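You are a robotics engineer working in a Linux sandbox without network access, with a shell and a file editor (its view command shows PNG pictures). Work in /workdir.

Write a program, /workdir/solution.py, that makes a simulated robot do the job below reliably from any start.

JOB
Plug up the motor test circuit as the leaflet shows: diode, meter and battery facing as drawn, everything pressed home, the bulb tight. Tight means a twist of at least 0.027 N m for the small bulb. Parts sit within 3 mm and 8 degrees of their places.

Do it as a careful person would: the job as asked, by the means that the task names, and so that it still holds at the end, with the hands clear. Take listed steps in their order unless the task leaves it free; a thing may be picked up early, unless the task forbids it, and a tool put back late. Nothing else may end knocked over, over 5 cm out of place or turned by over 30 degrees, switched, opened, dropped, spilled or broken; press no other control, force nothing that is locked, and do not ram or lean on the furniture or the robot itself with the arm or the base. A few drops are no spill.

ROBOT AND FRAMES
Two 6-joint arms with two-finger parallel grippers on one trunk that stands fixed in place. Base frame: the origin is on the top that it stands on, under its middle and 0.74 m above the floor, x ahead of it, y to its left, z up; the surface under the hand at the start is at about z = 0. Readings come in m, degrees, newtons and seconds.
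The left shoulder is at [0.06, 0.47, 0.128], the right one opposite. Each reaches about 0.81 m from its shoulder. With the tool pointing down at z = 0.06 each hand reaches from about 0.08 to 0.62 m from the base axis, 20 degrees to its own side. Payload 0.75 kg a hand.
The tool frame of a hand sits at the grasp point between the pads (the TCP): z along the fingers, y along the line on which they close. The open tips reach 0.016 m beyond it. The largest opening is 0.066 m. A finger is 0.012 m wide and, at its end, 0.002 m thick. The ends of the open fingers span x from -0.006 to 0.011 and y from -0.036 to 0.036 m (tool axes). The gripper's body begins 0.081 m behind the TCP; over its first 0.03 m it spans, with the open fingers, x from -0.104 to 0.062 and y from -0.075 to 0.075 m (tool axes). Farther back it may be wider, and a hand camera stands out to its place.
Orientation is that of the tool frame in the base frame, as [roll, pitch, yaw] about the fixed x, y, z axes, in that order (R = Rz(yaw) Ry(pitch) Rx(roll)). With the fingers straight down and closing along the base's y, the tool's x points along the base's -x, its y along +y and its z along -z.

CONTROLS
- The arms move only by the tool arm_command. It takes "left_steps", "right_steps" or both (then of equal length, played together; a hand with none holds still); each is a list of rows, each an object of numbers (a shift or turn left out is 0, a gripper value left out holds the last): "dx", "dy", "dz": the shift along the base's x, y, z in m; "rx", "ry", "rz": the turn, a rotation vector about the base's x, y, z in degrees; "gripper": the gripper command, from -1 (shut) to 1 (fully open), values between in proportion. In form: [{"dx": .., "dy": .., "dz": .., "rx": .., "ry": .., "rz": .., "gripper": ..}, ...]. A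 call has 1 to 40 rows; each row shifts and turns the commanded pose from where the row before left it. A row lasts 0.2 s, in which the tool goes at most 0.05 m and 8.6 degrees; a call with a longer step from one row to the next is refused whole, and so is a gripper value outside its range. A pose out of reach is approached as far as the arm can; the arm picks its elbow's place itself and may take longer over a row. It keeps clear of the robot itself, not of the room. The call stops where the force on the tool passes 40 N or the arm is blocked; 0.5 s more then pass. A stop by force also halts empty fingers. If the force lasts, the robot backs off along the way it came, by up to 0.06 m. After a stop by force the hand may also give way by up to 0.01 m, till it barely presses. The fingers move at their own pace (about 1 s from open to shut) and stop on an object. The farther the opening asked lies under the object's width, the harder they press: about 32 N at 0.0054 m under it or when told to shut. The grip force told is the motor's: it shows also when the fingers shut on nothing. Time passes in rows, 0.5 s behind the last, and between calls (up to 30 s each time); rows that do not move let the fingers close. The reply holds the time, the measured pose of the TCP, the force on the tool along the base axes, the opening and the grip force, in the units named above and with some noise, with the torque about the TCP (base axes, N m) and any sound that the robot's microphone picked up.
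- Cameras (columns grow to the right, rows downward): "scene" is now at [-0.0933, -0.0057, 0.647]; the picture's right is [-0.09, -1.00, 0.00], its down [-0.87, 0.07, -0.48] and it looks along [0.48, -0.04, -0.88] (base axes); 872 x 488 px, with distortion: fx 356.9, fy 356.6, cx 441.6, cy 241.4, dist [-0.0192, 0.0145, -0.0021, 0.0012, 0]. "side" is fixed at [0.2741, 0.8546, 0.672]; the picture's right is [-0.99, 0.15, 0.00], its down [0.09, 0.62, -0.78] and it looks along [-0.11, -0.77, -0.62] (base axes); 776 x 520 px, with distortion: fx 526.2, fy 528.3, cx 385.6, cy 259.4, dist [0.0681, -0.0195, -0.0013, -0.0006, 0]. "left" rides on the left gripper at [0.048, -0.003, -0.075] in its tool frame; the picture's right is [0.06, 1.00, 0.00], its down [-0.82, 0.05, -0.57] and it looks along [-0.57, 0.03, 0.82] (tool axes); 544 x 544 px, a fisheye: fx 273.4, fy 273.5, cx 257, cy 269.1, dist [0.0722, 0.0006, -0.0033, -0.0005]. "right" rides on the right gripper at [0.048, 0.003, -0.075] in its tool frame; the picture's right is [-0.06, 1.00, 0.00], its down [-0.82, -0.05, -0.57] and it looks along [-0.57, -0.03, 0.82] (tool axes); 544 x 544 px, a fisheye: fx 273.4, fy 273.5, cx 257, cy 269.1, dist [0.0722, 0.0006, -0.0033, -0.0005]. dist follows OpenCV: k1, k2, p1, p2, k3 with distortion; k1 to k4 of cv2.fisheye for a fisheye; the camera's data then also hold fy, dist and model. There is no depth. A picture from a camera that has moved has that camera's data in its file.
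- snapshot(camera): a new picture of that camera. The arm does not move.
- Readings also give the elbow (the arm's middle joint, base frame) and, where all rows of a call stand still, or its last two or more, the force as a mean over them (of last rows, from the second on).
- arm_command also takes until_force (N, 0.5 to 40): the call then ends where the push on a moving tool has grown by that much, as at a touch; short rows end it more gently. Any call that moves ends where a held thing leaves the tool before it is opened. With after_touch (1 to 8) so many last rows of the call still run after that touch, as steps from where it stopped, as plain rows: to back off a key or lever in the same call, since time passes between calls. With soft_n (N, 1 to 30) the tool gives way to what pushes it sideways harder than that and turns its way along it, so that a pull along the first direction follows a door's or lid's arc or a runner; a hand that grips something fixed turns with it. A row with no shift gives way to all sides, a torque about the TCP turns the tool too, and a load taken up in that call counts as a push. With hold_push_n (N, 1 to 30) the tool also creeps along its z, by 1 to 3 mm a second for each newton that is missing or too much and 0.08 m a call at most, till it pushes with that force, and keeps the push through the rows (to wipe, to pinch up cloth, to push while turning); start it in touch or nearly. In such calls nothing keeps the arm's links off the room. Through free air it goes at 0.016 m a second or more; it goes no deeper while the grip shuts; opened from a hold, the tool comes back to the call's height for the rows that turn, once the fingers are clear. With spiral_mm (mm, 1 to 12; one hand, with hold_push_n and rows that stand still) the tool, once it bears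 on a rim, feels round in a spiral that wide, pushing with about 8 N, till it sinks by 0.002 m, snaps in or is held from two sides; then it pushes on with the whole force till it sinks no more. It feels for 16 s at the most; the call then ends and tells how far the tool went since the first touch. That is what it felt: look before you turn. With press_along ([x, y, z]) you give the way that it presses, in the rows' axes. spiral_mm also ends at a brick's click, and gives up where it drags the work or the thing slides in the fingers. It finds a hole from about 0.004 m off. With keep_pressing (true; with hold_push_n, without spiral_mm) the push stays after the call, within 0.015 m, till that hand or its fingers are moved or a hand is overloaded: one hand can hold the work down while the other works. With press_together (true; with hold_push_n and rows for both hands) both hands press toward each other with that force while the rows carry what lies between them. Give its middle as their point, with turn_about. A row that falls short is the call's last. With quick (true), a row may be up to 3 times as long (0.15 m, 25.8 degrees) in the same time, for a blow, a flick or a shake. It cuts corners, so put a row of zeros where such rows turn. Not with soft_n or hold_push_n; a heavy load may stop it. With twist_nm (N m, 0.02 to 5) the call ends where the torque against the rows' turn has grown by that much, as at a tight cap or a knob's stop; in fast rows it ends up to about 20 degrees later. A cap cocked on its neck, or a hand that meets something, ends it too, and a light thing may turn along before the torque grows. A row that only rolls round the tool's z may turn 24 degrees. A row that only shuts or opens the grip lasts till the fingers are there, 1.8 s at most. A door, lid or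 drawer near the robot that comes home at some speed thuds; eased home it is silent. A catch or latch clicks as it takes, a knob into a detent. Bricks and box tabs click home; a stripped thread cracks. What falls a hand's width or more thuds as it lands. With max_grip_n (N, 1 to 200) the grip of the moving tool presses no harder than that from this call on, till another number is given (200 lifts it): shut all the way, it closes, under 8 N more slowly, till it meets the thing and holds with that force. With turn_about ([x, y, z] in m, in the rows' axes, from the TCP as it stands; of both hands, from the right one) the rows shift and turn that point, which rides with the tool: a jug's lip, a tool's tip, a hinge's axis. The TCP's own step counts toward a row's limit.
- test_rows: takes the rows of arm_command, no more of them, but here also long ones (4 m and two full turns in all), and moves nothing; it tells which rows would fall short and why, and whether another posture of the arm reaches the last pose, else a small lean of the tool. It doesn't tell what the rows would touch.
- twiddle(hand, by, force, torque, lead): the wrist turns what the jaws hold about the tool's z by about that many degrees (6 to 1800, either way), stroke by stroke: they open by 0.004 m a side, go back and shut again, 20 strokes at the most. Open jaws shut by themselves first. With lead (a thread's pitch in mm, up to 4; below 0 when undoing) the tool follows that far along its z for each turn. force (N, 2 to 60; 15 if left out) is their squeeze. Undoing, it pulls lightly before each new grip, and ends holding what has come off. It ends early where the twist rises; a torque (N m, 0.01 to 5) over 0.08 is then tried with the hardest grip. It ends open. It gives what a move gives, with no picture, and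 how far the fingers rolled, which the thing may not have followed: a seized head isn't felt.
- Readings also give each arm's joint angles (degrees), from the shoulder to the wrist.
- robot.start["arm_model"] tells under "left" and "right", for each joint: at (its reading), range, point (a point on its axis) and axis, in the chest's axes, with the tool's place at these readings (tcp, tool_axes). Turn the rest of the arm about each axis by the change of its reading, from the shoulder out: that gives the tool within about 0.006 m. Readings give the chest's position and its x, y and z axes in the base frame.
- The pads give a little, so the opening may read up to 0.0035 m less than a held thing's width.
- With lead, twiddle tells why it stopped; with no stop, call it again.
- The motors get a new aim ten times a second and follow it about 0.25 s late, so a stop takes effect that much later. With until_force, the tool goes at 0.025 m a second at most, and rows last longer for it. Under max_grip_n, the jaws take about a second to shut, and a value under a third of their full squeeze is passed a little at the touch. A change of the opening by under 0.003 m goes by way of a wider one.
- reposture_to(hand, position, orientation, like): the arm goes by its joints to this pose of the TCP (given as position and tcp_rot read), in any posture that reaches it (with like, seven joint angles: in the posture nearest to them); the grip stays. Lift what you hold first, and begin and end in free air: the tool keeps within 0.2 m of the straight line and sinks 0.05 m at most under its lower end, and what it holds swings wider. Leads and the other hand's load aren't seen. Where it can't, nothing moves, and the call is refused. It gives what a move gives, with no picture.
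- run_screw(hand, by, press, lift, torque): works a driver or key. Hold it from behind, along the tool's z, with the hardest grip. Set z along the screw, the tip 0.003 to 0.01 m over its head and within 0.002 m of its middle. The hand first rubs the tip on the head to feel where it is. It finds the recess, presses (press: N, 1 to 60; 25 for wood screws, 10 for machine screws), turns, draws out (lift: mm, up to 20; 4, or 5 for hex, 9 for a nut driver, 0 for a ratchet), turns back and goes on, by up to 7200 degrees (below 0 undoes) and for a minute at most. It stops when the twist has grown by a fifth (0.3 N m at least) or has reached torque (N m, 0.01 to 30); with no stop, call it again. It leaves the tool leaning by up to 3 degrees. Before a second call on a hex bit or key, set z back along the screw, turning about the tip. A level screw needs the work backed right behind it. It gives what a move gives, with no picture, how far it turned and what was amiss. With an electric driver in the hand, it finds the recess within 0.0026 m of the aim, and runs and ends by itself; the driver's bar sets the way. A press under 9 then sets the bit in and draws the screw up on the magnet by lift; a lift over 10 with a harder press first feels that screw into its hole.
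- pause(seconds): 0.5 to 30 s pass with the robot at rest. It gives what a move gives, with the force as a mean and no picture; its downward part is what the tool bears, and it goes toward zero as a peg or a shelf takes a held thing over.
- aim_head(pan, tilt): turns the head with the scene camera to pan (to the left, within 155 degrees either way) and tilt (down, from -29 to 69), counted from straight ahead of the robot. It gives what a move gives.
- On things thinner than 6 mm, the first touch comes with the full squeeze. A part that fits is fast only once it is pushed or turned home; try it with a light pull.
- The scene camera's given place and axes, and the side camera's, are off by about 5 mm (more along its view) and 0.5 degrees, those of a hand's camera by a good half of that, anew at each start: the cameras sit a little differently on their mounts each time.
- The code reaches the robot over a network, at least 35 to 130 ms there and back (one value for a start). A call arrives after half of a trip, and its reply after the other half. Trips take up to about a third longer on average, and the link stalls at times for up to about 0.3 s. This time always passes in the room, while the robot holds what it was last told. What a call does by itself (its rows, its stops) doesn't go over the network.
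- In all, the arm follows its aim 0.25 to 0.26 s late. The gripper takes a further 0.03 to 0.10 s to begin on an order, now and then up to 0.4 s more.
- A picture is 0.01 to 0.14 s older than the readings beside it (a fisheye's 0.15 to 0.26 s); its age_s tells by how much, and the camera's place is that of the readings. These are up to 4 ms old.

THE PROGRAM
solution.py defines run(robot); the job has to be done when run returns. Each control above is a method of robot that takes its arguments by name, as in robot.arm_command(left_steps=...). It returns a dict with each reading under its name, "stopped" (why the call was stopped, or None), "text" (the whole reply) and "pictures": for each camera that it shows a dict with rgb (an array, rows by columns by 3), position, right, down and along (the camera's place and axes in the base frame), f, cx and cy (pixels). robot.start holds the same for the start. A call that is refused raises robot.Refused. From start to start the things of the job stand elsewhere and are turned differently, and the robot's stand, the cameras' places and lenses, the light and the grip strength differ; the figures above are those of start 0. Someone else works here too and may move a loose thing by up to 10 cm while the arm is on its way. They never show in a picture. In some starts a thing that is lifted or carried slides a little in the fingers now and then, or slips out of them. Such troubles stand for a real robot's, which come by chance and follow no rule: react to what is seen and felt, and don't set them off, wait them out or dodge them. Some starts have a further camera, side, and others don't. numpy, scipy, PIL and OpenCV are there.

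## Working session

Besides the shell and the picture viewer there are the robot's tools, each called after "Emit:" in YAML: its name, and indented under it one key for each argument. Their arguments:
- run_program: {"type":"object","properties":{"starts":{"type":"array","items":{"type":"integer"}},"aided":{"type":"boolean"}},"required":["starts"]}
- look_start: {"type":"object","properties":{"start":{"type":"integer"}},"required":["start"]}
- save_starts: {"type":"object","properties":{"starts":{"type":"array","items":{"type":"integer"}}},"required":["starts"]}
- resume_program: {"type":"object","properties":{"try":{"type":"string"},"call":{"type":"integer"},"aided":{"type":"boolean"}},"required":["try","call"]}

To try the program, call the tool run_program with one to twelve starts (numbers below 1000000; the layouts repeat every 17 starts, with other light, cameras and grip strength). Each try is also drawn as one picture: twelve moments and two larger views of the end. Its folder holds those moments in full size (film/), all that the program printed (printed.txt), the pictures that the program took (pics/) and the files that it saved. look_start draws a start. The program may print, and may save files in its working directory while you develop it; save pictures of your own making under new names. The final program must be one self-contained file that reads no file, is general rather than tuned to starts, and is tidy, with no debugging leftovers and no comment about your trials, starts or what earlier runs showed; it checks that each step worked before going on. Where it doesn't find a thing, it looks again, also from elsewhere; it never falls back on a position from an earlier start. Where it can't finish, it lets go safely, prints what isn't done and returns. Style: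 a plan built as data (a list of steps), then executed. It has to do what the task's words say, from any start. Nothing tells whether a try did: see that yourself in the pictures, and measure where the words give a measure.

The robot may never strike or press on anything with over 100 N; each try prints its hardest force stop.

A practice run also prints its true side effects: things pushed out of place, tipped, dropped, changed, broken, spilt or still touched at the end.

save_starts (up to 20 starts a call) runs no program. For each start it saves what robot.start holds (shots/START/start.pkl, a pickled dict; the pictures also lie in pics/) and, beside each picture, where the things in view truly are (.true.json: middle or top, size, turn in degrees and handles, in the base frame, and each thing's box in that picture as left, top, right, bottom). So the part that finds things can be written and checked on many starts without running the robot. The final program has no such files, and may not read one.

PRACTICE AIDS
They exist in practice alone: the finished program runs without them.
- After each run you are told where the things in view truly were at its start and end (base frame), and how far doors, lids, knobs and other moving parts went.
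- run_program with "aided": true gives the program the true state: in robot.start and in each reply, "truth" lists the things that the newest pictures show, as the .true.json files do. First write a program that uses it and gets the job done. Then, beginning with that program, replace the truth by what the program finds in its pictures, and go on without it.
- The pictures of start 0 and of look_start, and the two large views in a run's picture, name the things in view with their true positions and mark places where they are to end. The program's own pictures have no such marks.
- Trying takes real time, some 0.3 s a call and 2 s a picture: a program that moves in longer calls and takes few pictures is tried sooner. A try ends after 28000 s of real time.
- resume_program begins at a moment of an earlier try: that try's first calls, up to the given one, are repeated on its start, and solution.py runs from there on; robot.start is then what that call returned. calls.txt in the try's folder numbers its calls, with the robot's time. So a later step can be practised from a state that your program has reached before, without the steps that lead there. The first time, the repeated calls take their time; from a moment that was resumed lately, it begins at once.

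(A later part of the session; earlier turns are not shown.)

```bash
cd /workdir; for k in 1 2 3 4; do echo "--- $k"; grep "SETBACK\|=====" runs/020_start$k/trace.txt | cut -c1-150; done; cat dev/trace.py
```

```text
--- 1
127 226.2 ===== set_in link 0 3 cpu 53 wall 375
164 288.3 ===== set_in link 1 0 cpu 57 wall 467
197 338.9 ===== set_in link 1 3 cpu 60 wall 554
215 367.2 ===== set_in link 2 2 cpu 62 wall 606
262 460.8 SETBACK it did not go in
271 486.9 SETBACK it did not go in
280 512.4 SETBACK it did not go in
288 537.4 SETBACK it did not go in
297 562.5 SETBACK it did not go in
308 589.1 SETBACK it did not go in
315 612.2 SETBACK it did not go in
326 640.8 SETBACK it did not go in
335 666.5 SETBACK it did not go in
336 667.8 SETBACK the link could not be dealt with
--- 2
137 257.4 ===== set_in link 0 3 cpu 58 wall 410
193 364.0 ===== set_in link 1 0 cpu 65 wall 578
231 423.7 ===== set_in link 1 3 cpu 68 wall 684
267 483.1 ===== set_in link 2 2 cpu 72 wall 789
300 551.6 SETBACK it did not go in
309 564.8 ===== set_in diode 0 2 cpu 76 wall 950
330 615.0 ===== set_in resistor 1 2 cpu 79 wall 1049
364 674.3 ===== set_in meter 0 0 cpu 84 wall 1163
382 706.7 ===== set_in bulb holder 1 1 cpu 87 wall 1230
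455 826.2 ===== set_in bulb 1 1 cpu 99 wall 1433
478 871.8 ===== screw_tight bulb 1 1 cpu 102 wall 1525
524 982.5 ===== press_home bulb holder 1 1 cpu 103 wall 1758
532 996.3 ===== set_in speed control 2 3 cpu 104 wall 1784
566 1056.0 ===== set_in fuse 2 1 cpu 107 wall 1914
586 1092.0 ===== set_in knob 2 3 cpu 110 wall 1994
608 1132.1 ===== set_in motor 0 1 cpu 113 wall 2054
643 1191.0 ===== set_in propeller 0 1 cpu 119 wall 2172
673 1238.1 SETBACK it does not sit in its place
929 1643.1 SETBACK it is not to be found
1052 1837.3 SETBACK it is not to be found
1175 2031.3 SETBACK it is not to be found
1298 2224.1 SETBACK it is not to be found
1416 2407.4 SETBACK it is not to be found
1534 2587.9 SETBACK it is not to be found
1657 2783.9 SETBACK it is not to be found
1780 2977.6 SETBACK it is not to be found
1780 2977.6 SETBACK the propeller could not be dealt with
--- 3
127 218.1 ===== set_in link 0 3 cpu 55 wall 360
194 329.9 ===== set_in link 1 0 cpu 60 wall 524
236 399.4 ===== set_in link 1 3 cpu 64 wall 641
284 475.7 ===== set_in link 2 2 cpu 67 wall 768
308 517.4 SETBACK the fingers missed it
336 561.6 ===== set_in diode 0 2 cpu 73 wall 912
400 666.7 ===== set_in resistor 1 2 cpu 80 wall 1081
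439 732.5 ===== set_in meter 0 0 cpu 85 wall 1206
469 780.0 ===== set_in bulb holder 1 1 cpu 88 wall 1298
514 860.6 ===== set_in bulb 1 1 cpu 92 wall 1441
533 899.8 ===== screw_tight bulb 1 1 cpu 94 wall 1514
579 1010.1 ===== press_home bulb holder 1 1 cpu 95 wall 1740
587 1027.1 ===== set_in speed control 2 3 cpu 96 wall 1771
606 1068.5 ===== set_in fuse 2 1 cpu 98 wall 1874
638 1143.8 SETBACK the right arm was stopped: out of reach
668 1202.8 ===== set_in knob 2 3 cpu 109 wall 2133
672 1213.9 SETBACK the left arm was stopped: out of reach
683 1234.7 SETBACK the left arm was stopped: out of reach
694 1255.4 SETBACK the left arm was stopped: out of reach
705 1276.1 SETBACK the left arm was stopped: out of reach
716 1297.0 SETBACK the left arm was stopped: out of reach
727 1317.7 SETBACK the left arm was stopped: out of reach
738 1338.8 SETBACK the left arm was stopped: out of reach
749 1359.2 SETBACK the left arm was stopped: out of reach
760 1379.8 SETBACK the left arm was stopped: out of reach
762 1382.0 SETBACK the knob could not be dealt with
--- 4
140 256.2 ===== set_in link 0 3 cpu 60 wall 418
176 324.0 ===== set_in link 1 0 cpu 64 wall 515
214 385.4 ===== set_in link 1 3 cpu 68 wall 622
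236 425.2 ===== set_in link 2 2 cpu 70 wall 691
255 460.0 ===== set_in diode 0 2 cpu 72 wall 759
300 544.5 ===== set_in resistor 1 2 cpu 77 wall 914
336 599.1 ===== set_in meter 0 0 cpu 82 wall 1011
354 632.5 ===== set_in bulb holder 1 1 cpu 85 wall 1069
388 688.8 ===== set_in bulb 1 1 cpu 90 wall 1164
410 733.3 ===== screw_tight bulb 1 1 cpu 92 wall 1259
457 840.5 ===== press_home bulb holder 1 1 cpu 93 wall 1450
465 854.1 ===== set_in speed control 2 3 cpu 94 wall 1469
485 887.6 ===== set_in fuse 2 1 cpu 96 wall 1527
507 929.6 ===== set_in knob 2 3 cpu 98 wall 1610
534 978.9 SETBACK it does not sit in its place
557 1015.8 ===== set_in motor 0 1 cpu 107 wall 1790
575 1051.0 ===== set_in propeller 0 1 cpu 112 wall 1870
596 1078.9 ===== set_in battery 2 0 cpu 114 wall 1938
"""Dev instrumentation: logs calls and fits of a built solution module."""
import os;os.environ['OPENBLAS_NUM_THREADS']='1'
import time,pickle,functools,traceback,sys
import numpy as np,cv2
cv2.setNumThreads(1)
np.set_printoptions(suppress=True,linewidth=220,precision=1)
S={'t':0,'n':0,'img':0,'robot':None,'truth':{}}
def log(*a):
    with open('trace.txt','a') as f:print('%3d %5.1f'%(S['n'],S['t']),*a,file=f)
def slim(m,v):
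    import copy;w=copy.copy(v);w.rgb=cv2.imencode('.png',v.rgb)[1];return w
def draw(m,kind,place,view,n=260):
    c=m.apply(place,kind.body.middle);p=m.Patch(view,c,kind.body.radius-8e-3);im=(255*np.clip(p.light**.4545*.85,0,1)**.75).astype(np.uint8);f=n/im.shape[0];im=cv2.resize(im,(n,n),interpolation=cv2.INTER_CUBIC)
    o=m.Outline(kind.body,place,p,np.zeros(2),4)
    if len(o.points):
        for (u,v),r in zip((o.start+.5)*f-.5,o.rim):
            if 0<=u<n-1 and 0<=v<n-1:im[int(round(v)),int(round(u))]=(255,0,255) if r else(0,255,255)
    return im
def err(m,a,b,frame=None):
    R=np.eye(3) if frame is None else frame[:3,:3].T
    return '%s %s'%(R@(a-b)[:3,3]*1000,np.degrees(R@m.turn_vector(a@m.inverse(b))))
def show(m,tag,kind,place,views,text=''):
    S['img']+=1;ims=[draw(m,kind,place,v) for v in views];cv2.putText(ims[0],'%d %s %s'%(S['img'],tag,text),(2,12),0,.42,(255,0,0))
    os.makedirs('f',exist_ok=True);cv2.imwrite('f/%03d.jpg'%S['img'],np.hstack(ims)[:,:,::-1]);return S['img']
T0=time.time()
def checkpoint(m,w,step):
    os.makedirs('c',exist_ok=True);K=m.KINDS.index
    d=dict(n=S['n'],step=m.PLAN.index(step),stand=w.scout.stand,arms=[{k:v for k,v in a.__dict__.items() if k not in('load','grasp')} for a in w.rig.arms],
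           loose=[(K(p.kind),p.place,[slim(m,v) for v in p.views]) for p in w.space.loose],seated=[(K(p.kind),p.place) for p in w.space.seated])
    pickle.dump(d,open('c/%03d.pkl'%S['n'],'wb'))
def restore(m,robot,path):
    d=pickle.load(open(path,'rb'));rig=object.__new__(m.Rig);rig.robot=robot;rig.snaps=0;rig.arms=[]
    for a in d['arms']:x=object.__new__(m.Arm);x.__dict__.update(a,load=None,grasp=None);rig.arms.append(x)
    sc=object.__new__(m.Scout);sc.rig,sc.stand,sc.duds,sc.survey=rig,d['stand'],[],None;sc.space=m.Space(rig,sc.stand)
    for a in rig.arms:a.read(robot.start)
    for k,p,V in d['loose']:
        for v in V:v.rgb=cv2.imdecode(v.rgb,1)
        sc.space.loose.append(m.Part(m.KINDS[k],p,V))
    sc.space.seated=[m.Part(m.KINDS[k],p) for k,p in d['seated']];S['n']=d['n'];return m.Worker(rig,sc),d['step']
def spy(robot):
    class R:
        start=robot.start;Refused=robot.Refused
        def __getattr__(s,n):return getattr(robot,n)
        def snapshot(s,**k):
            r=robot.snapshot(**k);S['truth']=r.get('truth') or [];return r
    return R()
def board():
    T=S['truth'];B=[t for t in T if 'board' in t['name']]
    if B:
        c=np.array(B[0]['centre']);log(' TRUTH board',B[0]['centre'],B[0]['yaw'],*['%s(%d,%d z%d t%d y%d)'%(t['name'].replace(' plug','').split()[-1],*np.round((np.array(t['centre'])-c)[:2]*1000),round(t['foot_top_z'][0]*1000),t['tilt'],t['yaw']) for t in T if t is not B[0] and np.all(np.abs(np.array(t['centre'])-c)[:2]<[.09,.15])])
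def install(m):
    def wrap(owner,name):
        def deco(g):
            f=getattr(owner,name);setattr(owner,name,functools.wraps(f)(lambda *a,**k:g(f,*a,**k)))
        return deco
    @wrap(m.Rig,'call')
    def _(f,self,control,**k):
        r=f(self,control,**k);S['t']=r['time'];S['n']+=1;S['reply']=r
        with open('calls.pkl','ab') as g:pickle.dump((control,k,{a:b for a,b in r.items() if a not in('pictures','text','arm_model')}),g)
        extra=[l for l in r['text'].split('\n') if not l.startswith(('left_','right_','time','chest','head','truth')) and 'allow a turn' not in l and l.strip()]
        if extra or r['stopped']:log('   !',control,[e[:200] for e in extra])
        return r
    @wrap(m.Rig,'look')
    def _(f,self,arm,*a,**k):
        v=f(self,arm,*a,**k);S['n']+=1;S['view']=v;return v
    @wrap(m.Scout,'head_view')
    def _(f,*a,**k):
        v=f(*a,**k);S['n']+=1;return v
    @wrap(m.Rig,'follow')
    def _(f,self,arm,c):
        f(self,arm,c);log('  follow',arm.hand,len(c),'q',np.degrees(arm.q).round(),'err',err(m,arm.tool,arm.tool_at(c[-1])))
    @wrap(m.Rig,'glide')
    def _(f,self,arm,g,*a,**k):
        d=m.distance(arm.tool,g);f(self,arm,g,*a,**k);log('  glide',arm.hand,'%.0f'%(d*1000),'err',err(m,arm.tool,g),'dq',np.round(np.degrees(arm.q-arm.joints_for(g)),2).tolist())
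    @wrap(m.Rig,'bear_down')
    def _(f,self,arm,push,*a,**k):
        T=arm.tool;n=self.snaps;r=f(self,arm,push,*a,**k);log('  bear',arm.hand,push,k,'snap' if self.snaps>n else '-','went',err(m,arm.tool,T),'open %.1f'%(arm.opening*1000),'part z %.1f'%(1000*(arm.tool@arm.load.place)[2,3]) if arm.load else 'tool %s'%(arm.tool[:3,3]*1000));return r
    @wrap(m.Rig,'wind')
    def _(f,self,arm,*a,**k):
        r=f(self,arm,*a,**k);log('  wind %.0f'%np.degrees(r[0]),r[1],'Tz',S['reply'][arm.hand+'_wrist_torque'][2]);return r
    for nm in('spread','shut'):
        @wrap(m.Rig,nm)
        def _(f,self,arm,o,nm=nm):
            T={x:x.tool for x in self.arms};f(self,arm,o);log('  '+nm,arm.hand,'%.1f -> %.1f'%(o*(1000 if o<1 else 1),arm.opening*1000),arm.squeeze,'moved',*[(x.tool-T[x])[:3,3]*1000 for x in self.arms])
    def keep(name,o):
        os.makedirs('d',exist_ok=True);pickle.dump(o,open('d/%03d_%s.pkl'%(S['img'],name),'wb'))
    @wrap(m,'search_pose')
    def _(f,kind,views,point,*a,**k):
        t=time.process_time();b=f(kind,views,point,*a,**k);i=show(m,'search',kind,b.place,views,'%d %.2f'%(max(b.score,-999),b.share))
        log(' search #%d'%i,kind.name,'at',m.apply(b.place,kind.core)*1000,'tilt %.0f'%np.degrees(np.arccos(np.clip(b.place[2,2],-1,1))),'score %.0f share %.2f'%(b.score,b.share),'cpu %.1f'%(time.process_time()-t))
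        keep('search',(kind.name,[slim(m,v) for v in views],point,b.place));return b
    @wrap(m,'refit')
    def _(f,kind,views,place,firm,*a,**k):
        b=f(kind,views,place,firm,*a,**k);i=show(m,'refit',kind,b.place,views,'%d %.2f'%(max(b.score,-999),b.share))
        log(' refit #%d'%i,kind.name,'moved',err(m,b.place@m.shift(kind.core),place@m.shift(kind.core)),'score %.0f share %.2f len %.0f'%(b.score,b.share,b.length))
        keep('refit',(kind.name,[slim(m,v) for v in views],place,firm,b.place));return b
    @wrap(m,'search_grip')
    def _(f,kind,view,tool,place,*a,**k):
        b=f(kind,view,tool,place,*a,**k);i=show(m,'grip',kind,b.place,[view],'%d %.2f'%(max(b.score,-999),b.share))
        log(' inhand #%d'%i,kind.name,'moved(tool)',err(m,b.place@m.shift(kind.core),place@m.shift(kind.core),tool),'score %.0f share %.2f len %.0f'%(b.score,b.share,b.length))
        keep('grip',(kind.name,[slim(m,view)],tool,place,b.place));return b
    @wrap(m.Survey,'leads')
    def _(f,self,kind,*a,**k):
        t=time.process_time();r=f(self,kind,*a,**k);log(' leads',kind.name,len(r),*['(%.0f,%.0f):%.0f'%(p[0]*1000,p[1]*1000,s) for p,s in sorted(r,key=lambda x:-x[1])[:6]],'cpu %.1f'%(time.process_time()-t));return r
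    @wrap(m.Worker,'carry_out')
    def _(f,self,step):
        log('=====',step.action.__name__,step.kind.name,step.row,step.column,'cpu %.0f wall %.0f'%(time.process_time(),time.time()-T0));checkpoint(m,self,step);f(self,step);board()
    @wrap(m,'cheapest_route')
    def _(f,kind,arms,a,b,*x,**k):
        c,route=f(kind,arms,a,b,*x,**k)
        log(' route',kind.name,len(a),len(b),'cost %.1f'%c,' '.join('%s/w%d/l%d/c%.1f+%.1f/g%.1f'%(h.arm.hand[0],h.grasp.width*1000+.5,np.degrees(np.arccos(-h.tool[2,2]*.99999)),h.grasp.cost,h.cost,h.gape*1000) for h in route or []));return c,route
    @wrap(m,'registered')
    def _(f,view,*a,**k):
        r=f(view,*a,**k);c=r[1].mean(0) if len(r[1]) else np.zeros(3);log('  registered',len(r[1]),(m.apply(r[0].camera@m.inverse(view.camera),c)-c)*1000);return r
    old=m.Setback.__init__
    def init(self,*a):old(self,*a);log('SETBACK',*a)
    m.Setback.__init__=init
```

View /workdir/runs/020_start4/film.png

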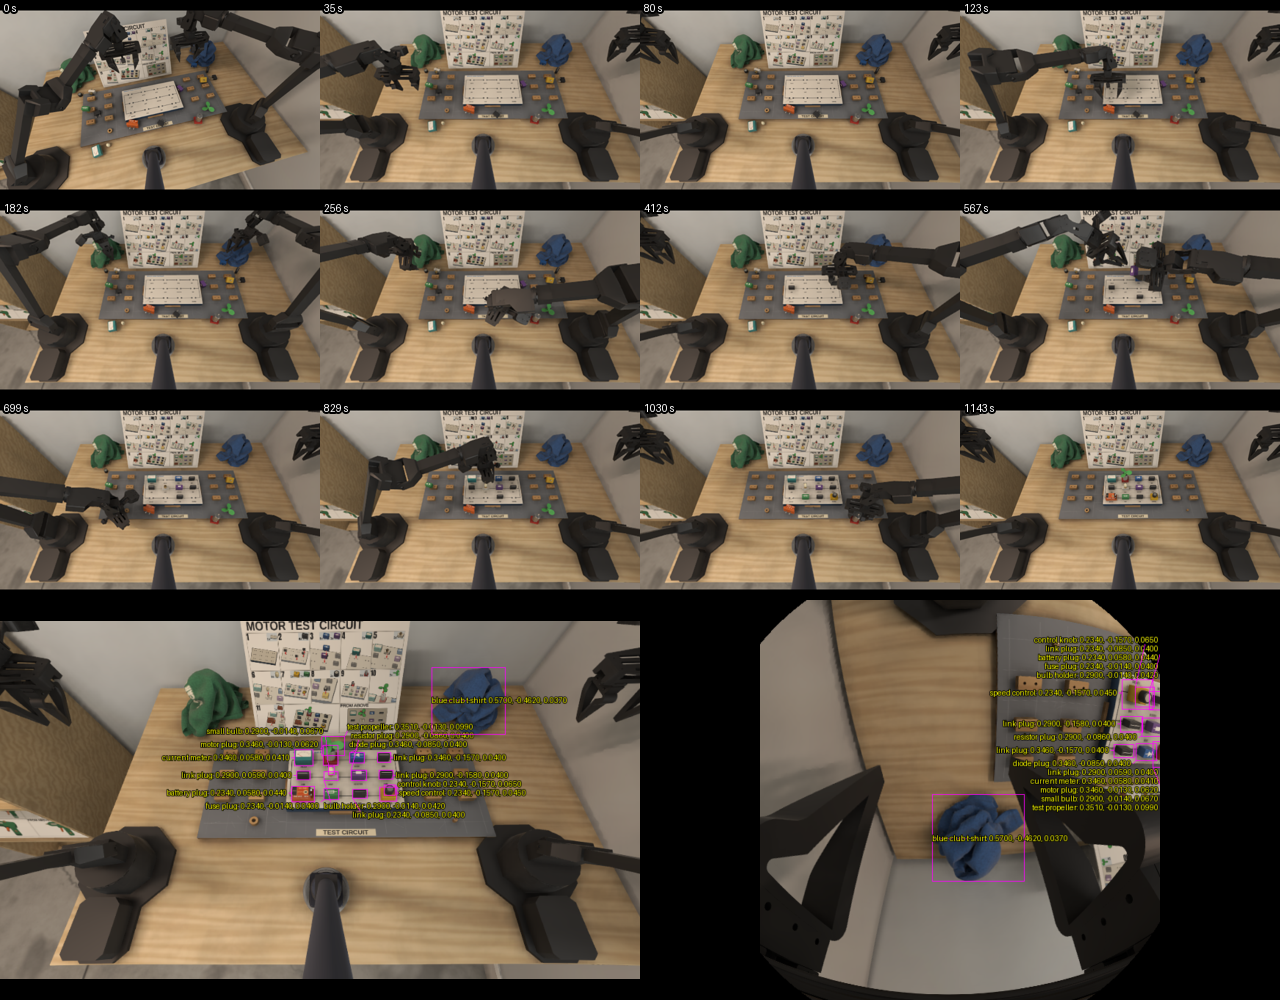

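```bash
cd /workdir; awk '$1>=240 && $1<=290' runs/020_start1/trace.txt | cut -c1-230 | grep -v "glide\|spread\|follow"; echo; for k in 2 3 4; do grep TRUTH runs/020_start$k/trace.txt | tail -1; done
```

```text
240 407.9  inhand #50 link moved(tool) [-0.6 -0.  -0.2] [ 0.5 -0.3  0.5] score 141 share 0.88 len 92
241 412.1    ! arm_command ['stops so far: 1, the hardest at 40 N']
242 415.3    ! arm_command ['stops so far: 1, the hardest at 40 N']
243 415.3  inhand #51 link moved(tool) [ 0.3  0.2 -0.1] [ 0.4 -0.9 -0.7] score 77 share 0.75 len 95
244 419.1    ! arm_command ['stops so far: 1, the hardest at 40 N']
245 419.9    ! arm_command ['stops so far: 1, the hardest at 40 N']
246 419.9  refit #52 link moved [-0.5  0.3 -0.5] [-0.3  0.6  0.4] score 108 share 0.83 len 119
247 421.9    ! arm_command ['stops so far: 1, the hardest at 40 N']
248 421.9  refit #53 link moved [-0.4  0.4 -0.9] [-0.3  0.5  0. ] score 107 share 0.85 len 109
249 423.5    ! arm_command ['stops so far: 1, the hardest at 40 N']
250 424.3    ! arm_command ['stops so far: 1, the hardest at 40 N']
251 425.0    ! arm_command ['stops so far: 1, the hardest at 40 N']
252 426.7    ! arm_command ['stops so far: 1, the hardest at 40 N']
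252 426.7   shut left 200.0 -> 30.8 33.2 moved [ 1.2 -0.1  0.8] [-0.2 -0.   0.4]
253 427.7    ! arm_command ['stops so far: 1, the hardest at 40 N']
254 429.6    ! arm_command ['stops so far: 1, the hardest at 40 N']
255 429.6  inhand #54 link moved(tool) [ 0.9  0.2 -1.1] [0.  0.  0.1] score 149 share 0.91 len 118
256 434.1    ! arm_command ['stops so far: 1, the hardest at 40 N']
257 439.4    ! arm_command ['stops so far: 1, the hardest at 40 N']
258 439.4   registered 4 [-0.9 -2.1  0.6]
258 439.4  inhand #55 link moved(tool) [-2.9  0.1  2.7] [-0.1 -6.2  0. ] score 220 share 1.00 len 115
258 439.4  route link 1 889 cost 0.4 l/w32/l14/c0.0+0.0/g5.0 l/w32/l21/c0.0+0.4/g6.5
259 441.1    ! arm_command ['stops so far: 1, the hardest at 40 N']
260 442.5    ! arm_command ['stops so far: 1, the hardest at 40 N']
261 443.2    ! arm_command ['stops so far: 1, the hardest at 40 N']
262 460.8    ! arm_command ['the left tool went since the first touch: [0.0002, 0.002, -0.0003]', 'stops so far: 1, the hardest at 40 N']
262 460.8   bear left 22 {'spiral_mm': 3} - went [ 0.2 -0.2 -3.8] [-1.4 -0.9 -0.8] open 30.8 part z 47.5
262 460.8 SETBACK it did not go in
263 462.2    ! arm_command ['stops so far: 1, the hardest at 40 N']
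264 462.2   registered 4 [-1.  -2.4 -0.1]
264 462.2  inhand #56 link moved(tool) [-0.2  0.1  0.3] [ 0.   0.1 -0.2] score 214 share 0.97 len 115
264 462.2  route link 1 889 cost 0.4 l/w32/l14/c0.0+0.0/g5.0 l/w32/l20/c0.0+0.4/g6.5
265 464.2    ! arm_command ['stops so far: 1, the hardest at 40 N']
266 465.0    ! arm_command ['stops so far: 1, the hardest at 40 N']
267 465.8    ! arm_command ['stops so far: 1, the hardest at 40 N']
268 466.6    ! arm_command ['stops so far: 1, the hardest at 40 N']
269 467.3    ! arm_command ['stops so far: 1, the hardest at 40 N']
270 468.2    ! arm_command ['stops so far: 1, the hardest at 40 N']
271 486.9    ! arm_command ['the left tool went since the first touch: [0.001, -0.0009, 0.0001]', 'stops so far: 1, the hardest at 40 N']
271 486.9   bear left 22 {'spiral_mm': 3} - went [ 1.5 -2.4 -6.7] [-3.7 -1.3  0.6] open 30.8 part z 47.4
271 486.9 SETBACK it did not go in
272 488.3    ! arm_command ['stops so far: 1, the hardest at 40 N']
273 488.3   registered 4 [-1.6 -1.6 -0.2]
273 488.3  inhand #57 link moved(tool) [-0.1  0.   0.1] [-0.  -0.  -0.1] score 218 share 1.00 len 115
273 488.3  route link 1 889 cost 0.4 l/w32/l13/c0.0+0.0/g5.0 l/w32/l20/c0.0+0.4/g6.5
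274 490.3    ! arm_command ['stops so far: 1, the hardest at 40 N']
275 491.1    ! arm_command ['stops so far: 1, the hardest at 40 N']
276 491.9    ! arm_command ['stops so far: 1, the hardest at 40 N']
277 492.7    ! arm_command ['stops so far: 1, the hardest at 40 N']
278 493.5    ! arm_command ['stops so far: 1, the hardest at 40 N']
279 494.3    ! arm_command ['stops so far: 1, the hardest at 40 N']
280 512.4    ! arm_command ['the left tool went since the first touch: [-0.0001, 0.0014, 0.0]', 'stops so far: 1, the hardest at 40 N']
280 512.4   bear left 22 {'spiral_mm': 3} - went [ 0.2  1.4 -2.5] [-3.4 -1.1 -1.7] open 30.8 part z 47.3
280 512.4 SETBACK it did not go in
281 513.9    ! arm_command ['stops so far: 1, the hardest at 40 N']
282 513.9   registered 4 [-1.1 -1.8 -0.1]
282 513.9  inhand #58 link moved(tool) [-0.  0.  0.] [0. 0. 0.] score 216 share 1.00 len 115
282 513.9  route link 1 889 cost 0.4 l/w32/l13/c0.0+0.0/g5.0 l/w32/l20/c0.0+0.4/g6.5
283 516.7    ! arm_command ['stops so far: 1, the hardest at 40 N']
284 516.7   registered 5 [-1.1 -1.7  0.2]
284 516.7  inhand #59 link moved(tool) [-0.1  0.   0.2] [-0.1  0.  -0.1] score 220 share 1.00 len 115
285 517.9    ! arm_command ['stops so far: 1, the hardest at 40 N']
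286 519.2    ! arm_command ['stops so far: 1, the hardest at 40 N']
287 520.0    ! arm_command ['stops so far: 1, the hardest at 40 N']
288 537.4    ! arm_command ['the left tool went since the first touch: [0.0001, 0.0011, 0.0]', 'stops so far: 1, the hardest at 40 N']
288 537.4   bear left 22 {'spiral_mm': 3} - went [ 0.8  1.1 -4.7] [-1.  -0.4 -1.1] open 30.8 part z 46.7
288 537.4 SETBACK it did not go in
289 538.7    ! arm_command ['stops so far: 1, the hardest at 40 N']
290 538.7   registered 4 [-1.  -1.7 -0. ]
290 538.7  inhand #60 link moved(tool) [ 0.1  0.  -0.2] [-0. -0.  0.] score 224 share 1.00 len 115
290 538.7  route link 1 889 cost 0.4 l/w32/l20/c0.0+0.0/g5.0 l/w32/l20/c0.0+0.4/g6.5

643 1191.0  TRUTH board [0.291, -0.051, 0.024] -90.0 link(0,109 z22 t0 y-90) meter(56,108 z22 t1 y-90) holder(0,36 z22 t0 y90) link(-57,-35 z22 t0 y-90) fuse(-56,37 z22 t2 y90) diode(55,-36 z22 t1 y-90) link(-1,-108 z22 t1 y90) resistor(-1,-36 z22 t0 y90) motor(56,36 z22 t0 y-90) link(55,-108 z22 t0 y-90) control(-57,-108 z22 t0 y90) bulb(0,36 z52 t0 y-25) knob(-57,-108 z57 t0 y151)
668 1202.8  TRUTH board [0.34, 0.0, 0.024] -90.0 link(1,108 z22 t0 y-90) meter(57,108 z22 t0 y-90) holder(1,36 z22 t0 y-90) link(-56,-35 z22 t1 y-90) fuse(-56,37 z22 t1 y90) diode(56,-36 z22 t1 y-90) link(56,-108 z22 t0 y-90) resistor(0,-36 z22 t0 y90) link(0,-108 z22 t0 y-90) control(-56,-108 z22 t2 y-90) bulb(1,36 z52 t0 y-30)
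630 1139.2  TRUTH board [0.29, -0.05, 0.024] -90.0 link(0,109 z22 t0 y-90) meter(56,108 z22 t1 y-90) holder(0,36 z22 t0 y-90) link(56,-107 z22 t0 y-90) fuse(-56,36 z22 t0 y-90) battery(-56,108 z22 t0 y-90) diode(56,-35 z22 t0 y-90) link(-56,-35 z22 t0 y90) resistor(0,-36 z22 t0 y-90) motor(56,37 z22 t0 y90) link(0,-108 z22 t1 y-90) control(-56,-107 z22 t0 y90) bulb(0,36 z52 t0 y62) knob(-56,-107 z57 t0 y159) propeller(61,37 z94 t0 y-159)
```

```bash
cd /workdir/dev; cat src/50_arm*
```

```text
# ---------------------------------------------------------------- the arms

UPPER_ARM, FOREARM, WRIST, BEND = 0.30585, 0.3, 0.1999, 11.227 * DEG
LOWEST = np.array([-170, -95, 28, -168, 15, -168]) * DEG
HIGHEST = np.array([170, 67, 160, 168, 120, 168]) * DEG
# How far the command must lead each joint to overcome its friction; then, for each metre of
# lever that the arm's weight has on the joint, how much that lead grows and how far the joint sags.
PLAY = np.array([0.13, 0.55, 0.4, 0.12, 0.17, 0.18]) * DEG
BINDING = np.array([0, 0.9, 0, 0, 0, 0]) * DEG
SAG = np.array([0, 2.2, 1.4, 6.0, 1.15, 0]) * DEG
# How far the robot eases the command off after a push.
GIVE = 7 * MM
FULL_ROLL = 162 * DEG


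def given_camera(picture):
    return pose(axes_from(picture["along"], np.array(picture["down"])), picture["position"])


class Arm:
    """The geometry of an arm with its calibration, and its state as last read."""

    def __init__(self, hand, start):
        self.hand, self.side = hand, 1 if hand == "right" else -1
        self.shoulder = np.array([0.06, -0.47 * self.side, 0.128])
        self.base, self.offsets = np.eye(4), np.zeros(6)
        self.mount = inverse(self.given_tool(start)) @ given_camera(start["pictures"][hand])
        self.eye, self.white = self.mount, np.full(3, 200.0)
        self.q = self.aim = self.solve(self.given_tool(start))
        self.load, self.grasp = None, None
        self.read(start)

    def given_tool(self, reply):
        rotation = Rotation.from_euler("xyz", reply[self.hand + "_tcp_rot"], degrees=True)
        return pose(rotation.as_matrix(), reply[self.hand + "_position"])

    def read(self, reply):
        self.note(self.given_tool(reply))
        self.opening, self.squeeze = reply[self.hand + "_opening"], reply[self.hand + "_grasp_force"]

    def note(self, given_tool):
        self.q = self.solve(given_tool)
        self.aim = self.q + np.clip(self.aim - self.q, -self.play(self.q), self.play(self.q))

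    def links(self, q):
        """The poses of upper arm, forearm and tool in the robot's base frame."""
        q = np.moveaxis(q, -1, 0)
        upper = shift(self.shoulder) @ about(Z, self.side * q[0]) @ about(Y, q[1] + BEND)
        fore = upper @ shift(UPPER_ARM * Z) @ about(Y, q[2] - BEND)
        wrist = fore @ shift(FOREARM * Z) @ about(Z, self.side * q[3]) @ about(Y, q[4]) @ about(Z, self.side * q[5])
        return upper, fore, wrist @ shift(WRIST * Z)

    def solve(self, tools):
        """The joint angles for these tool poses in the robot's base frame."""
        x, y, z = np.moveaxis(tools[..., :3, 3] - WRIST * tools[..., :3, 2] - self.shoulder, -1, 0)
        heading = np.arctan2(y, x)
        bend = np.arccos(np.clip((x * x + y * y + z * z - UPPER_ARM ** 2 - FOREARM ** 2) / (2 * UPPER_ARM * FOREARM), -1, 1))
        lean = np.arctan2(np.hypot(x, y), z) - np.arctan2(FOREARM * np.sin(bend), UPPER_ARM + FOREARM * np.cos(bend))
        w = about(Y, -lean - bend) @ about(Z, -heading) @ tools
        return np.stack([self.side * heading, lean - BEND, bend + BEND, self.side * np.arctan2(w[..., 1, 2], w[..., 0, 2]),
                         np.arccos(np.clip(w[..., 2, 2], -1, 1)), self.side * np.arctan2(w[..., 2, 1], -w[..., 2, 0])], -1)

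    def tool_at(self, q):
        return self.base @ self.links(q + self.offsets)[2]

    def joints_for(self, tools):
        return self.solve(inverse(self.base) @ tools) - self.offsets

    @property
    def tool(self):
        return self.tool_at(self.q)

    def strain(self, tools):
        """A cost that grows as these poses near the joints' limits or the shoulder; infinite beyond."""
        q = self.joints_for(tools)
        palm = apply(tools, PALM.corners[:24]) - apply(self.base, self.shoulder)
        spare = np.linalg.norm(np.maximum(palm, [-1, -1, 0.037]) - 0.037 * Z, axis=-1).min(-1, keepdims=True)
        room = np.minimum(q - LOWEST, HIGHEST - q) / (np.array([20, 10, 20, 20, 15, 15]) * DEG)
        room = np.concatenate([room, (spare - 0.1) / 0.04, (spare - 0.1) / 0.04], -1)
        return np.where(room.min(-1) > 0, np.sum(np.maximum(1 - room, 0) ** 2, -1), np.inf)

    def cloud(self, q):
        """Points on the forearm, the hand and its load at each of these joint angles."""
        _, fore, tool = (self.base @ link for link in self.links(q + self.offsets))
        points = [hand_cloud(self.opening)[::4]] + ([apply(self.load.place, self.load.kind.body.corners[::3])] if self.load else [])
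        return np.concatenate([apply(fore, LIMB.cloud[::2]), apply(tool, np.vstack(points))], -2)

    def solid(self, q, loaded=True):
        upper, fore, tool = (self.base @ link for link in self.links(q + self.offsets))
        load = [self.load.kind.body.at(tool @ self.load.place)] if self.load and loaded else []
        return joined([LIMB.at(upper), LIMB.at(fore), hand_solid(self.opening).at(tool), *load])

    def levers(self, q):
        _, fore, tool = self.links(q + 1e-5 * np.eye(7, 6))
        heights = tool[:, 2, 3] - 0.12 * tool[:, 2, 2] + 0.8 * fore[:, 2, 3]
        return (heights[6] - heights[:6]) / 1e-5

    def play(self, q):
        return PLAY + BINDING * np.abs(self.levers(q))

    def command(self, aim):
        """The commanded pose under which the joints sag to the aim."""
        return self.links(aim - SAG * self.levers(aim))[2]

    def slacken(self, rise=0.0):
        """Notes that the robot has made the measured pose the commanded one, and then given way upward."""
        self.aim = self.solve(shift(rise * Z) @ self.links(self.q)[2]) + SAG * self.levers(self.q)

    def rows_to(self, aim):
        a, b = self.command(self.aim), self.command(aim)
        count = int(max(distance(a, b) / 0.049, angle(a, b) / (8.5 * DEG))) + 1
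        step = np.r_[b[:3, 3] - a[:3, 3], turn_vector(b @ inverse(a)) / DEG] / count
        self.aim = aim
        return [dict(zip(("dx", "dy", "dz", "rx", "ry", "rz"), step.tolist())) for _ in range(count)]

    def rows_along(self, path):
        """Rows that take the joints along a path; each joint is led by its play."""
        rows = []
        for last, q in zip([self.q, *path], path):
            rows += self.rows_to(q + np.where(np.abs(q - last) > 0.02 * DEG, np.sign(q - last) * self.play(q), self.aim - last))
        return rows


def eased(count):
    """Shares of a way for so many rows, with a gentle start and end."""
    steps = np.r_[0.5, np.ones(count), 0.5, 0.2]
    return np.cumsum(steps) / steps.sum()


class Rig:
    """The robot's controls, in terms of the bench frame."""

    def __init__(self, robot):
        self.robot = robot
        self.arms = [Arm(hand, robot.start) for hand in HANDS]
        self.snaps = 0

    def other(self, arm):
        return self.arms[arm is self.arms[0]]

    def call(self, control, **arguments):
        try:
            reply = getattr(self.robot, control)(**arguments)
        except self.robot.Refused as refusal:
            raise Setback(f"{control} was refused: {refusal}") from refusal
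        for arm in self.arms:
            arm.read(reply)
        self.snaps += "snap" in reply.get("heard", "")
        return reply

    def play(self, arm, rows, **options):
        for first in range(0, len(rows), 40):
            reply = self.call("arm_command", **{arm.hand + "_steps": rows[first:first + 40]}, **options)
            if reply["stopped"] or "out of reach" in reply["text"]:
                arm.slacken()
                raise Setback(f"the {arm.hand} arm was stopped: {reply['stopped'] or 'out of reach'}")
        return reply

    def run_along(self, arm, path):
        rows = arm.rows_along(path)
        lead = arm.aim - path[-1]
        self.play(arm, rows)
        arm.aim = arm.q + lead

    def follow(self, arm, corners):
        """Moves the joints in straight lines through these joint angles, slowing down at each."""
        shares = np.linspace(0, 1, 9)[1:]
        fine = np.vstack([arm.q] + [a + shares[:, None] * (b - a) for a, b in zip([arm.q, *corners], corners)])
        tools = arm.tool_at(fine)
        rows = np.array([max(distance(a, b) / 0.045, angle(a, b) / (8 * DEG)) for a, b in zip(tools, tools[1:])])
        rows = np.r_[0, np.cumsum(rows + 0.3 * np.isin(np.arange(len(rows)) % 8, (0, 7)))]
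        self.run_along(arm, np.array([np.interp(eased(int(rows[-1])) * rows[-1], rows, joint) for joint in fine.T]).T)

    def glide(self, arm, goal, pace=15 * MM):
        """Moves the tool in a straight line, by about the pace in each row."""
        start = arm.tool
        rows = max(distance(start, goal) / pace, angle(start, goal) / (6 * DEG))
        tools = np.array([between(start, goal, share) for share in (eased(int(rows)) if rows > 0.7 else [1])])
        path = arm.joints_for(tools)
        if np.abs(np.diff([arm.q, *path], axis=0)).max() > 40 * DEG or path[:, 2].min() < BEND + DEG:
            raise Setback(f"the {arm.hand} arm cannot go there in a straight line")
        self.run_along(arm, path)

    def approach(self, arm, goal, way, distances=(12 * MM, 4 * MM, 0), within=1.1 * MM):
        """Comes up to a pose along a direction, in stages of which each mends the error of the last."""
        for short in distances:
            self.glide(arm, shift(-short * way) @ goal, 10 * MM)
        for _ in range(3):
            if distance(arm.tool, shift(-distances[-1] * way) @ goal) > within:
                self.glide(arm, shift(-distances[-1] * way) @ goal)

    def bear_down(self, arm, push, rows=({"dx": 0},) * 12, **options):
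        """Plays the rows while the tool is lowered until it pushes with this force."""
        reply = self.call("arm_command", **{arm.hand + "_steps": list(rows)}, hold_push_n=push,
                          press_along=[0, 0, -1], **options)
        arm.slacken(GIVE if reply["stopped"] else 0)
        return reply

    def wind(self, arm, twist):
        """Rolls the wrist clockwise to its end; tells how far it got and whether the twist stopped it."""
        start = arm.side * arm.q[5]
        count = int((FULL_ROLL - start) / (10 * DEG))
        row = dict(zip(("rx", "ry", "rz"), (10 * arm.command(arm.aim)[:3, 2]).tolist()))
        reply = self.bear_down(arm, 1.5, [row] * count + [{"dx": 0}], twist_nm=twist)
        return arm.side * arm.q[5] - start, "torque" in (reply["stopped"] or "")

    def spread(self, arm, opening):
        self.play(arm, [{"gripper": float(np.clip(2 * opening / WIDEST - 1, -1, 1))}])

    def shut(self, arm, force):
        """Takes the strain off the joints, so that the hand will not creep, and shuts the fingers."""
        self.play(arm, arm.rows_to(arm.q) + [{"gripper": -1}], max_grip_n=force)

    def look(self, arm, slack=0.7 * MM):
        """A view from the camera of this hand."""
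        picture = self.robot.snapshot(camera=arm.hand)["pictures"][arm.hand]
        arm.note(given_camera(picture) @ inverse(arm.mount))
        other = self.other(arm)
        blockers = [finger_solid(arm.opening).at(arm.tool), other.solid(other.q, loaded=False)]
        return View(picture, arm.tool @ arm.eye, arm.white, blockers, slack)
```

```bash
cd /workdir; sed -i "s/'allow a turn' not in l and l.strip()/'allow a turn' not in l and 'stops so far' not in l and l.strip()/" dev/trace.py; grep -v "stops so far.*\['stops" runs/020_start1/trace.txt | grep -v "arm_command \['stops so far" | awk '$1>=215 && $1<=263' | cut -c1-200; grep -n "40 N" runs/020_start1/trace.txt | head -2 | cut -c1-400;  cat dev/sheet.py
```

```text
215 367.2   registered 14 [0.3 1.8 0.2]
215 367.2  refit #43 link moved [0.2 0.4 1.3] [0.1 0.2 0. ] score 228 share 0.97 len 147
215 367.2  TRUTH board [0.291, -0.05, 0.024] -90.0 link(0,108 z22 t0 y-90) link(0,-108 z22 t0 y-90) link(56,-109 z22 t0 y90)
215 367.2 ===== set_in link 2 2 cpu 62 wall 606
215 367.2  route link 21 888 cost 7.5 l/w32/l15/c0.7+1.0/g6.5 r/w14/l53/c0.1+0.0/g5.0 l/w32/l66/c0.2+0.0/g5.0 l/w32/l15/c0.2+0.4/g6.5
216 373.6   follow left 2 q [ 67. -14. 141.  -5.  69. -17.] err [ 1.6 -0.2 -0.8] [0.6 0.4 0. ]
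217 375.5   spread left 45.0 -> 44.9 0.0 moved [ 0.2  0.2 -0.5] [0.2 0.1 0.5]
218 375.5  refit #44 link moved [-1.5  1.1  0.7] [ 0.2 -0.2  0.3] score 236 share 0.89 len 166
218 375.5  refit #45 link moved [-1.4  1.2  0.8] [ 1.  -0.1  0.5] score 241 share 0.86 len 176
219 377.5   glide left 31 err [-1.   1.  -1.6] [ 0.3 -0.2  0.1] dq [0.43, 0.25, 0.26, -0.24, -0.23, 0.75]
220 378.3   glide left 6 err [ 0.5 -0.5  0. ] [0.2 0.1 0.1] dq [-0.15, 0.31, -0.27, 0.05, 0.2, -0.08]
221 379.1   glide left 4 err [-0.3 -0.5  0.6] [-0.1  0.  -0.1] dq [0.12, -0.11, -0.06, 0.06, 0.1, -0.05]
222 380.7   shut left 200.0 -> 30.8 32.5 moved [ 0.4 -0.4 -0.4] [-0.1  0.2  0.3]
223 382.7   glide left 45 err [-0.1  0.5 -1.1] [ 0.1  0.1 -0.3] dq [-0.01, 0.12, 0.17, -0.02, -0.18, -0.25]
224 382.7   registered 0 [0. 0. 0.]
224 382.7  inhand #46 link moved(tool) [-1.6  0.3  0. ] [-0.3 -0.4  0.2] score 224 share 0.98 len 143
225 386.5   follow right 1 q [ -9. -26. 105.   4.  98.  -9.] err [1.6 0.9 1.3] [ 0.5  0.4 -0.1]
226 392.5   follow left 2 q [ 62.   8.  90.  25.  32. 131.] err [ 1.  -1.7  1.5] [0.7 0.2 0.1]
227 392.5  inhand #47 link moved(tool) [-0.3 -0.1  0.3] [ 1.9 -1.1  0.2] score 245 share 0.94 len 143
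228 395.8   follow right 1 q [ 47. -19. 114.  45.  37.  17.] err [ 0.1 -0.1 -0.2] [-0.2  0.  -0.1]
229 397.0   spread right 24.0 -> 23.8 0.1 moved [ 0.2 -0.2  0.2] [-0.1  0.9 -0.1]
230 397.0  refit #48 link moved [ 0.3 -1.1 -1.2] [-0.8  1.  -0.7] score 195 share 0.91 len 125
231 399.0   glide right 30 err [-0.2  0.1 -0.3] [-0.2 -0.  -0.2] dq [0.17, -0.01, -0.05, -0.61, -0.07, 0.66]
232 399.0  refit #49 link moved [-0.3 -2.9  0.6] [ 0.1  0.7 -0.2] score 194 share 0.95 len 133
233 400.6   glide right 13 err [-0.3  0.1 -0.9] [-0.5  0.1 -0.1] dq [0.16, 0.11, -0.21, -0.95, 0.22, 1.01]
234 401.4   glide right 7 err [0.3 0.5 0.4] [ 0.1 -0.1  0.1] dq [-0.05, 0.08, -0.1, 0.26, 0.03, -0.31]
235 402.1   glide right 3 err [ 0.5 -0.1  1.1] [ 0.2 -0.1  0. ] dq [-0.15, -0.04, -0.03, 0.43, 0.04, -0.45]
236 402.9   glide right 1 err [0.3 0.9 0.2] [ 0.1 -0.1 -0.2] dq [0.14, 0.08, -0.03, -0.08, -0.37, 0.19]
237 404.1   shut right 200.0 -> 12.9 32.7 moved [ 0.  -0.1  0.1] [ 0.2 -0.5 -0.3]
238 405.9   spread left 42.0 -> 41.9 0.0 moved [-0.2  0.4 -0.5] [-0.1  0.9  1.4]
239 407.9   glide left 70 err [ 2.4 -1.1 -1.2] [-0.2 -0.1  0.6] dq [-0.03, 0.24, 0.07, -0.25, -0.71, 0.41]
240 407.9  inhand #50 link moved(tool) [-0.6 -0.  -0.2] [ 0.5 -0.3  0.5] score 141 share 0.88 len 92
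241 412.1   follow left 1 q [ -8. -27. 106.  -0. 101.  -8.] err [0.2 0.7 0.3] [0.2 0.  0.2]
242 415.3   follow right 1 q [ 43.   8. 127. 131.  70. -14.] err [ 0.5 -0.2 -0.4] [-0.4 -0.3 -0.1]
243 415.3  inhand #51 link moved(tool) [ 0.3  0.2 -0.1] [ 0.4 -0.9 -0.7] score 77 share 0.75 len 95
244 419.1   follow left 1 q [ 48.   3. 101.  71.  46. -41.] err [-2.6  1.6  0.3] [ 0.4 -0.1 -0.1]
245 419.9   spread left 42.0 -> 41.9 0.0 moved [-0.  -0.5  0. ] [ 0.  -0.1 -0.2]
246 419.9  refit #52 link moved [-0.5  0.3 -0.5] [-0.3  0.6  0.4] score 108 share 0.83 len 119
247 421.9   glide left 32 err [ 1.5 -1.8  0.5] [-0.1 -0.4 -0.1] dq [0.01, 0.36, -0.56, -0.16, -0.02, -0.11]
248 421.9  refit #53 link moved [-0.4  0.4 -0.9] [-0.3  0.5  0. ] score 107 share 0.85 len 109
249 423.5   glide left 15 err [ 0.3 -1.9 -0.7] [-0.1  0.3  0.2] dq [0.15, 0.3, -0.23, 0.2, -0.24, 0.23]
250 424.3   glide left 5 err [ 0.1  0.9 -0.8] [-0.  -0.   0.1] dq [-0.04, -0.13, 0.36, 0.31, -0.16, -0.36]
251 425.0   glide left 4 err [-0.6 -0.2 -0. ] [-0.1 -0.1 -0.1] dq [0.07, -0.03, 0.1, 0.19, -0.07, -0.28]
252 426.7   shut left 200.0 -> 30.8 33.2 moved [ 1.2 -0.1  0.8] [-0.2 -0.   0.4]
253 427.7   spread right 24.0 -> 23.8 0.0 moved [-0.  -0.   0.1] [ 0.1 -0.3 -1. ]
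254 429.6   glide right 70 err [-0.3  0.7 -0.1] [ 0.4  0.1 -0.1] dq [0.25, 0.27, 0.07, 0.53, 0.31, -0.35]
255 429.6  inhand #54 link moved(tool) [ 0.9  0.2 -1.1] [0.  0.  0.1] score 149 share 0.91 len 118
256 434.1   follow right 1 q [-10. -26. 106.   3.  97. -10.] err [-0.1 -1.2 -0.2] [-0.   0.4  0.2]
257 439.4   follow left 2 q [  78.   51.   37.  -15.   90. -102.] err [ 0.  -1.9 -0.5] [ 0.2  0.  -0.1]
258 439.4   registered 4 [-0.9 -2.1  0.6]
258 439.4  inhand #55 link moved(tool) [-2.9  0.1  2.7] [-0.1 -6.2  0. ] score 220 share 1.00 len 115
258 439.4  route link 1 889 cost 0.4 l/w32/l14/c0.0+0.0/g5.0 l/w32/l21/c0.0+0.4/g6.5
259 441.1   glide left 5 err [ 1.2 -1.8  7.5] [-0.7 -0.2  0.1] dq [-0.07, -0.22, -0.98, -0.05, 0.4, -0.15]
260 442.5   glide left 16 err [-0.3 -0.   0.6] [-0.3 -0.2 -0.1] dq [0.07, -0.41, 0.71, -0.16, -0.59, 0.16]
261 443.2   glide left 5 err [ 0.1 -0.4  0.1] [-0.2  0.  -0. ] dq [-0.02, -0.06, 0.1, 0.03, -0.22, 0.05]
262 460.8    ! arm_command ['the left tool went since the first touch: [0.0002, 0.002, -0.0003]', 'stops so far: 1, the hardest at 40 N']
262 460.8   bear left 22 {'spiral_mm': 3} - went [ 0.2 -0.2 -3.8] [-1.4 -0.9 -0.8] open 30.8 part z 47.5
262 460.8 SETBACK it did not go in
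263 462.2   glide left 21 err [-0.4 -0.7 -7.4] [0.3 0.7 1.5] dq [-0.14, 1.3, -1.15, 0.57, 0.6, 1.24]
166:161 285.5    ! arm_command ['the left tool went since the first touch: [0.0002, -0.0015, -0.0052]', 'heard: snap', 'stops so far: 1, the hardest at 40 N', 'stopped in row 1 (left hand): the force on the tool passed its limit at 40 N (the readings are from after the stop); the commanded pose is now the measured one']
168:162 286.5    ! arm_command ['stops so far: 1, the hardest at 40 N']
import sys,glob,cv2,numpy as np
# sheet.py RUN first last [width]
fs=[f for f in sorted(glob.glob(f'/workdir/runs/{sys.argv[1]}/f/*.jpg')) if int(sys.argv[2])<=int(f[-7:-4])<=int(sys.argv[3])]
W=1560;rows=[[]]
for f in fs:
    im=cv2.imread(f)
    if sum(i.shape[1] for i in rows[-1])+im.shape[1]>W:rows.append([])
    rows[-1].append(im)
cv2.imwrite('/workdir/v/a.png',np.vstack([np.pad(np.hstack(r),((0,0),(0,W-sum(i.shape[1] for i in r)),(0,0))) for r in rows]))
```

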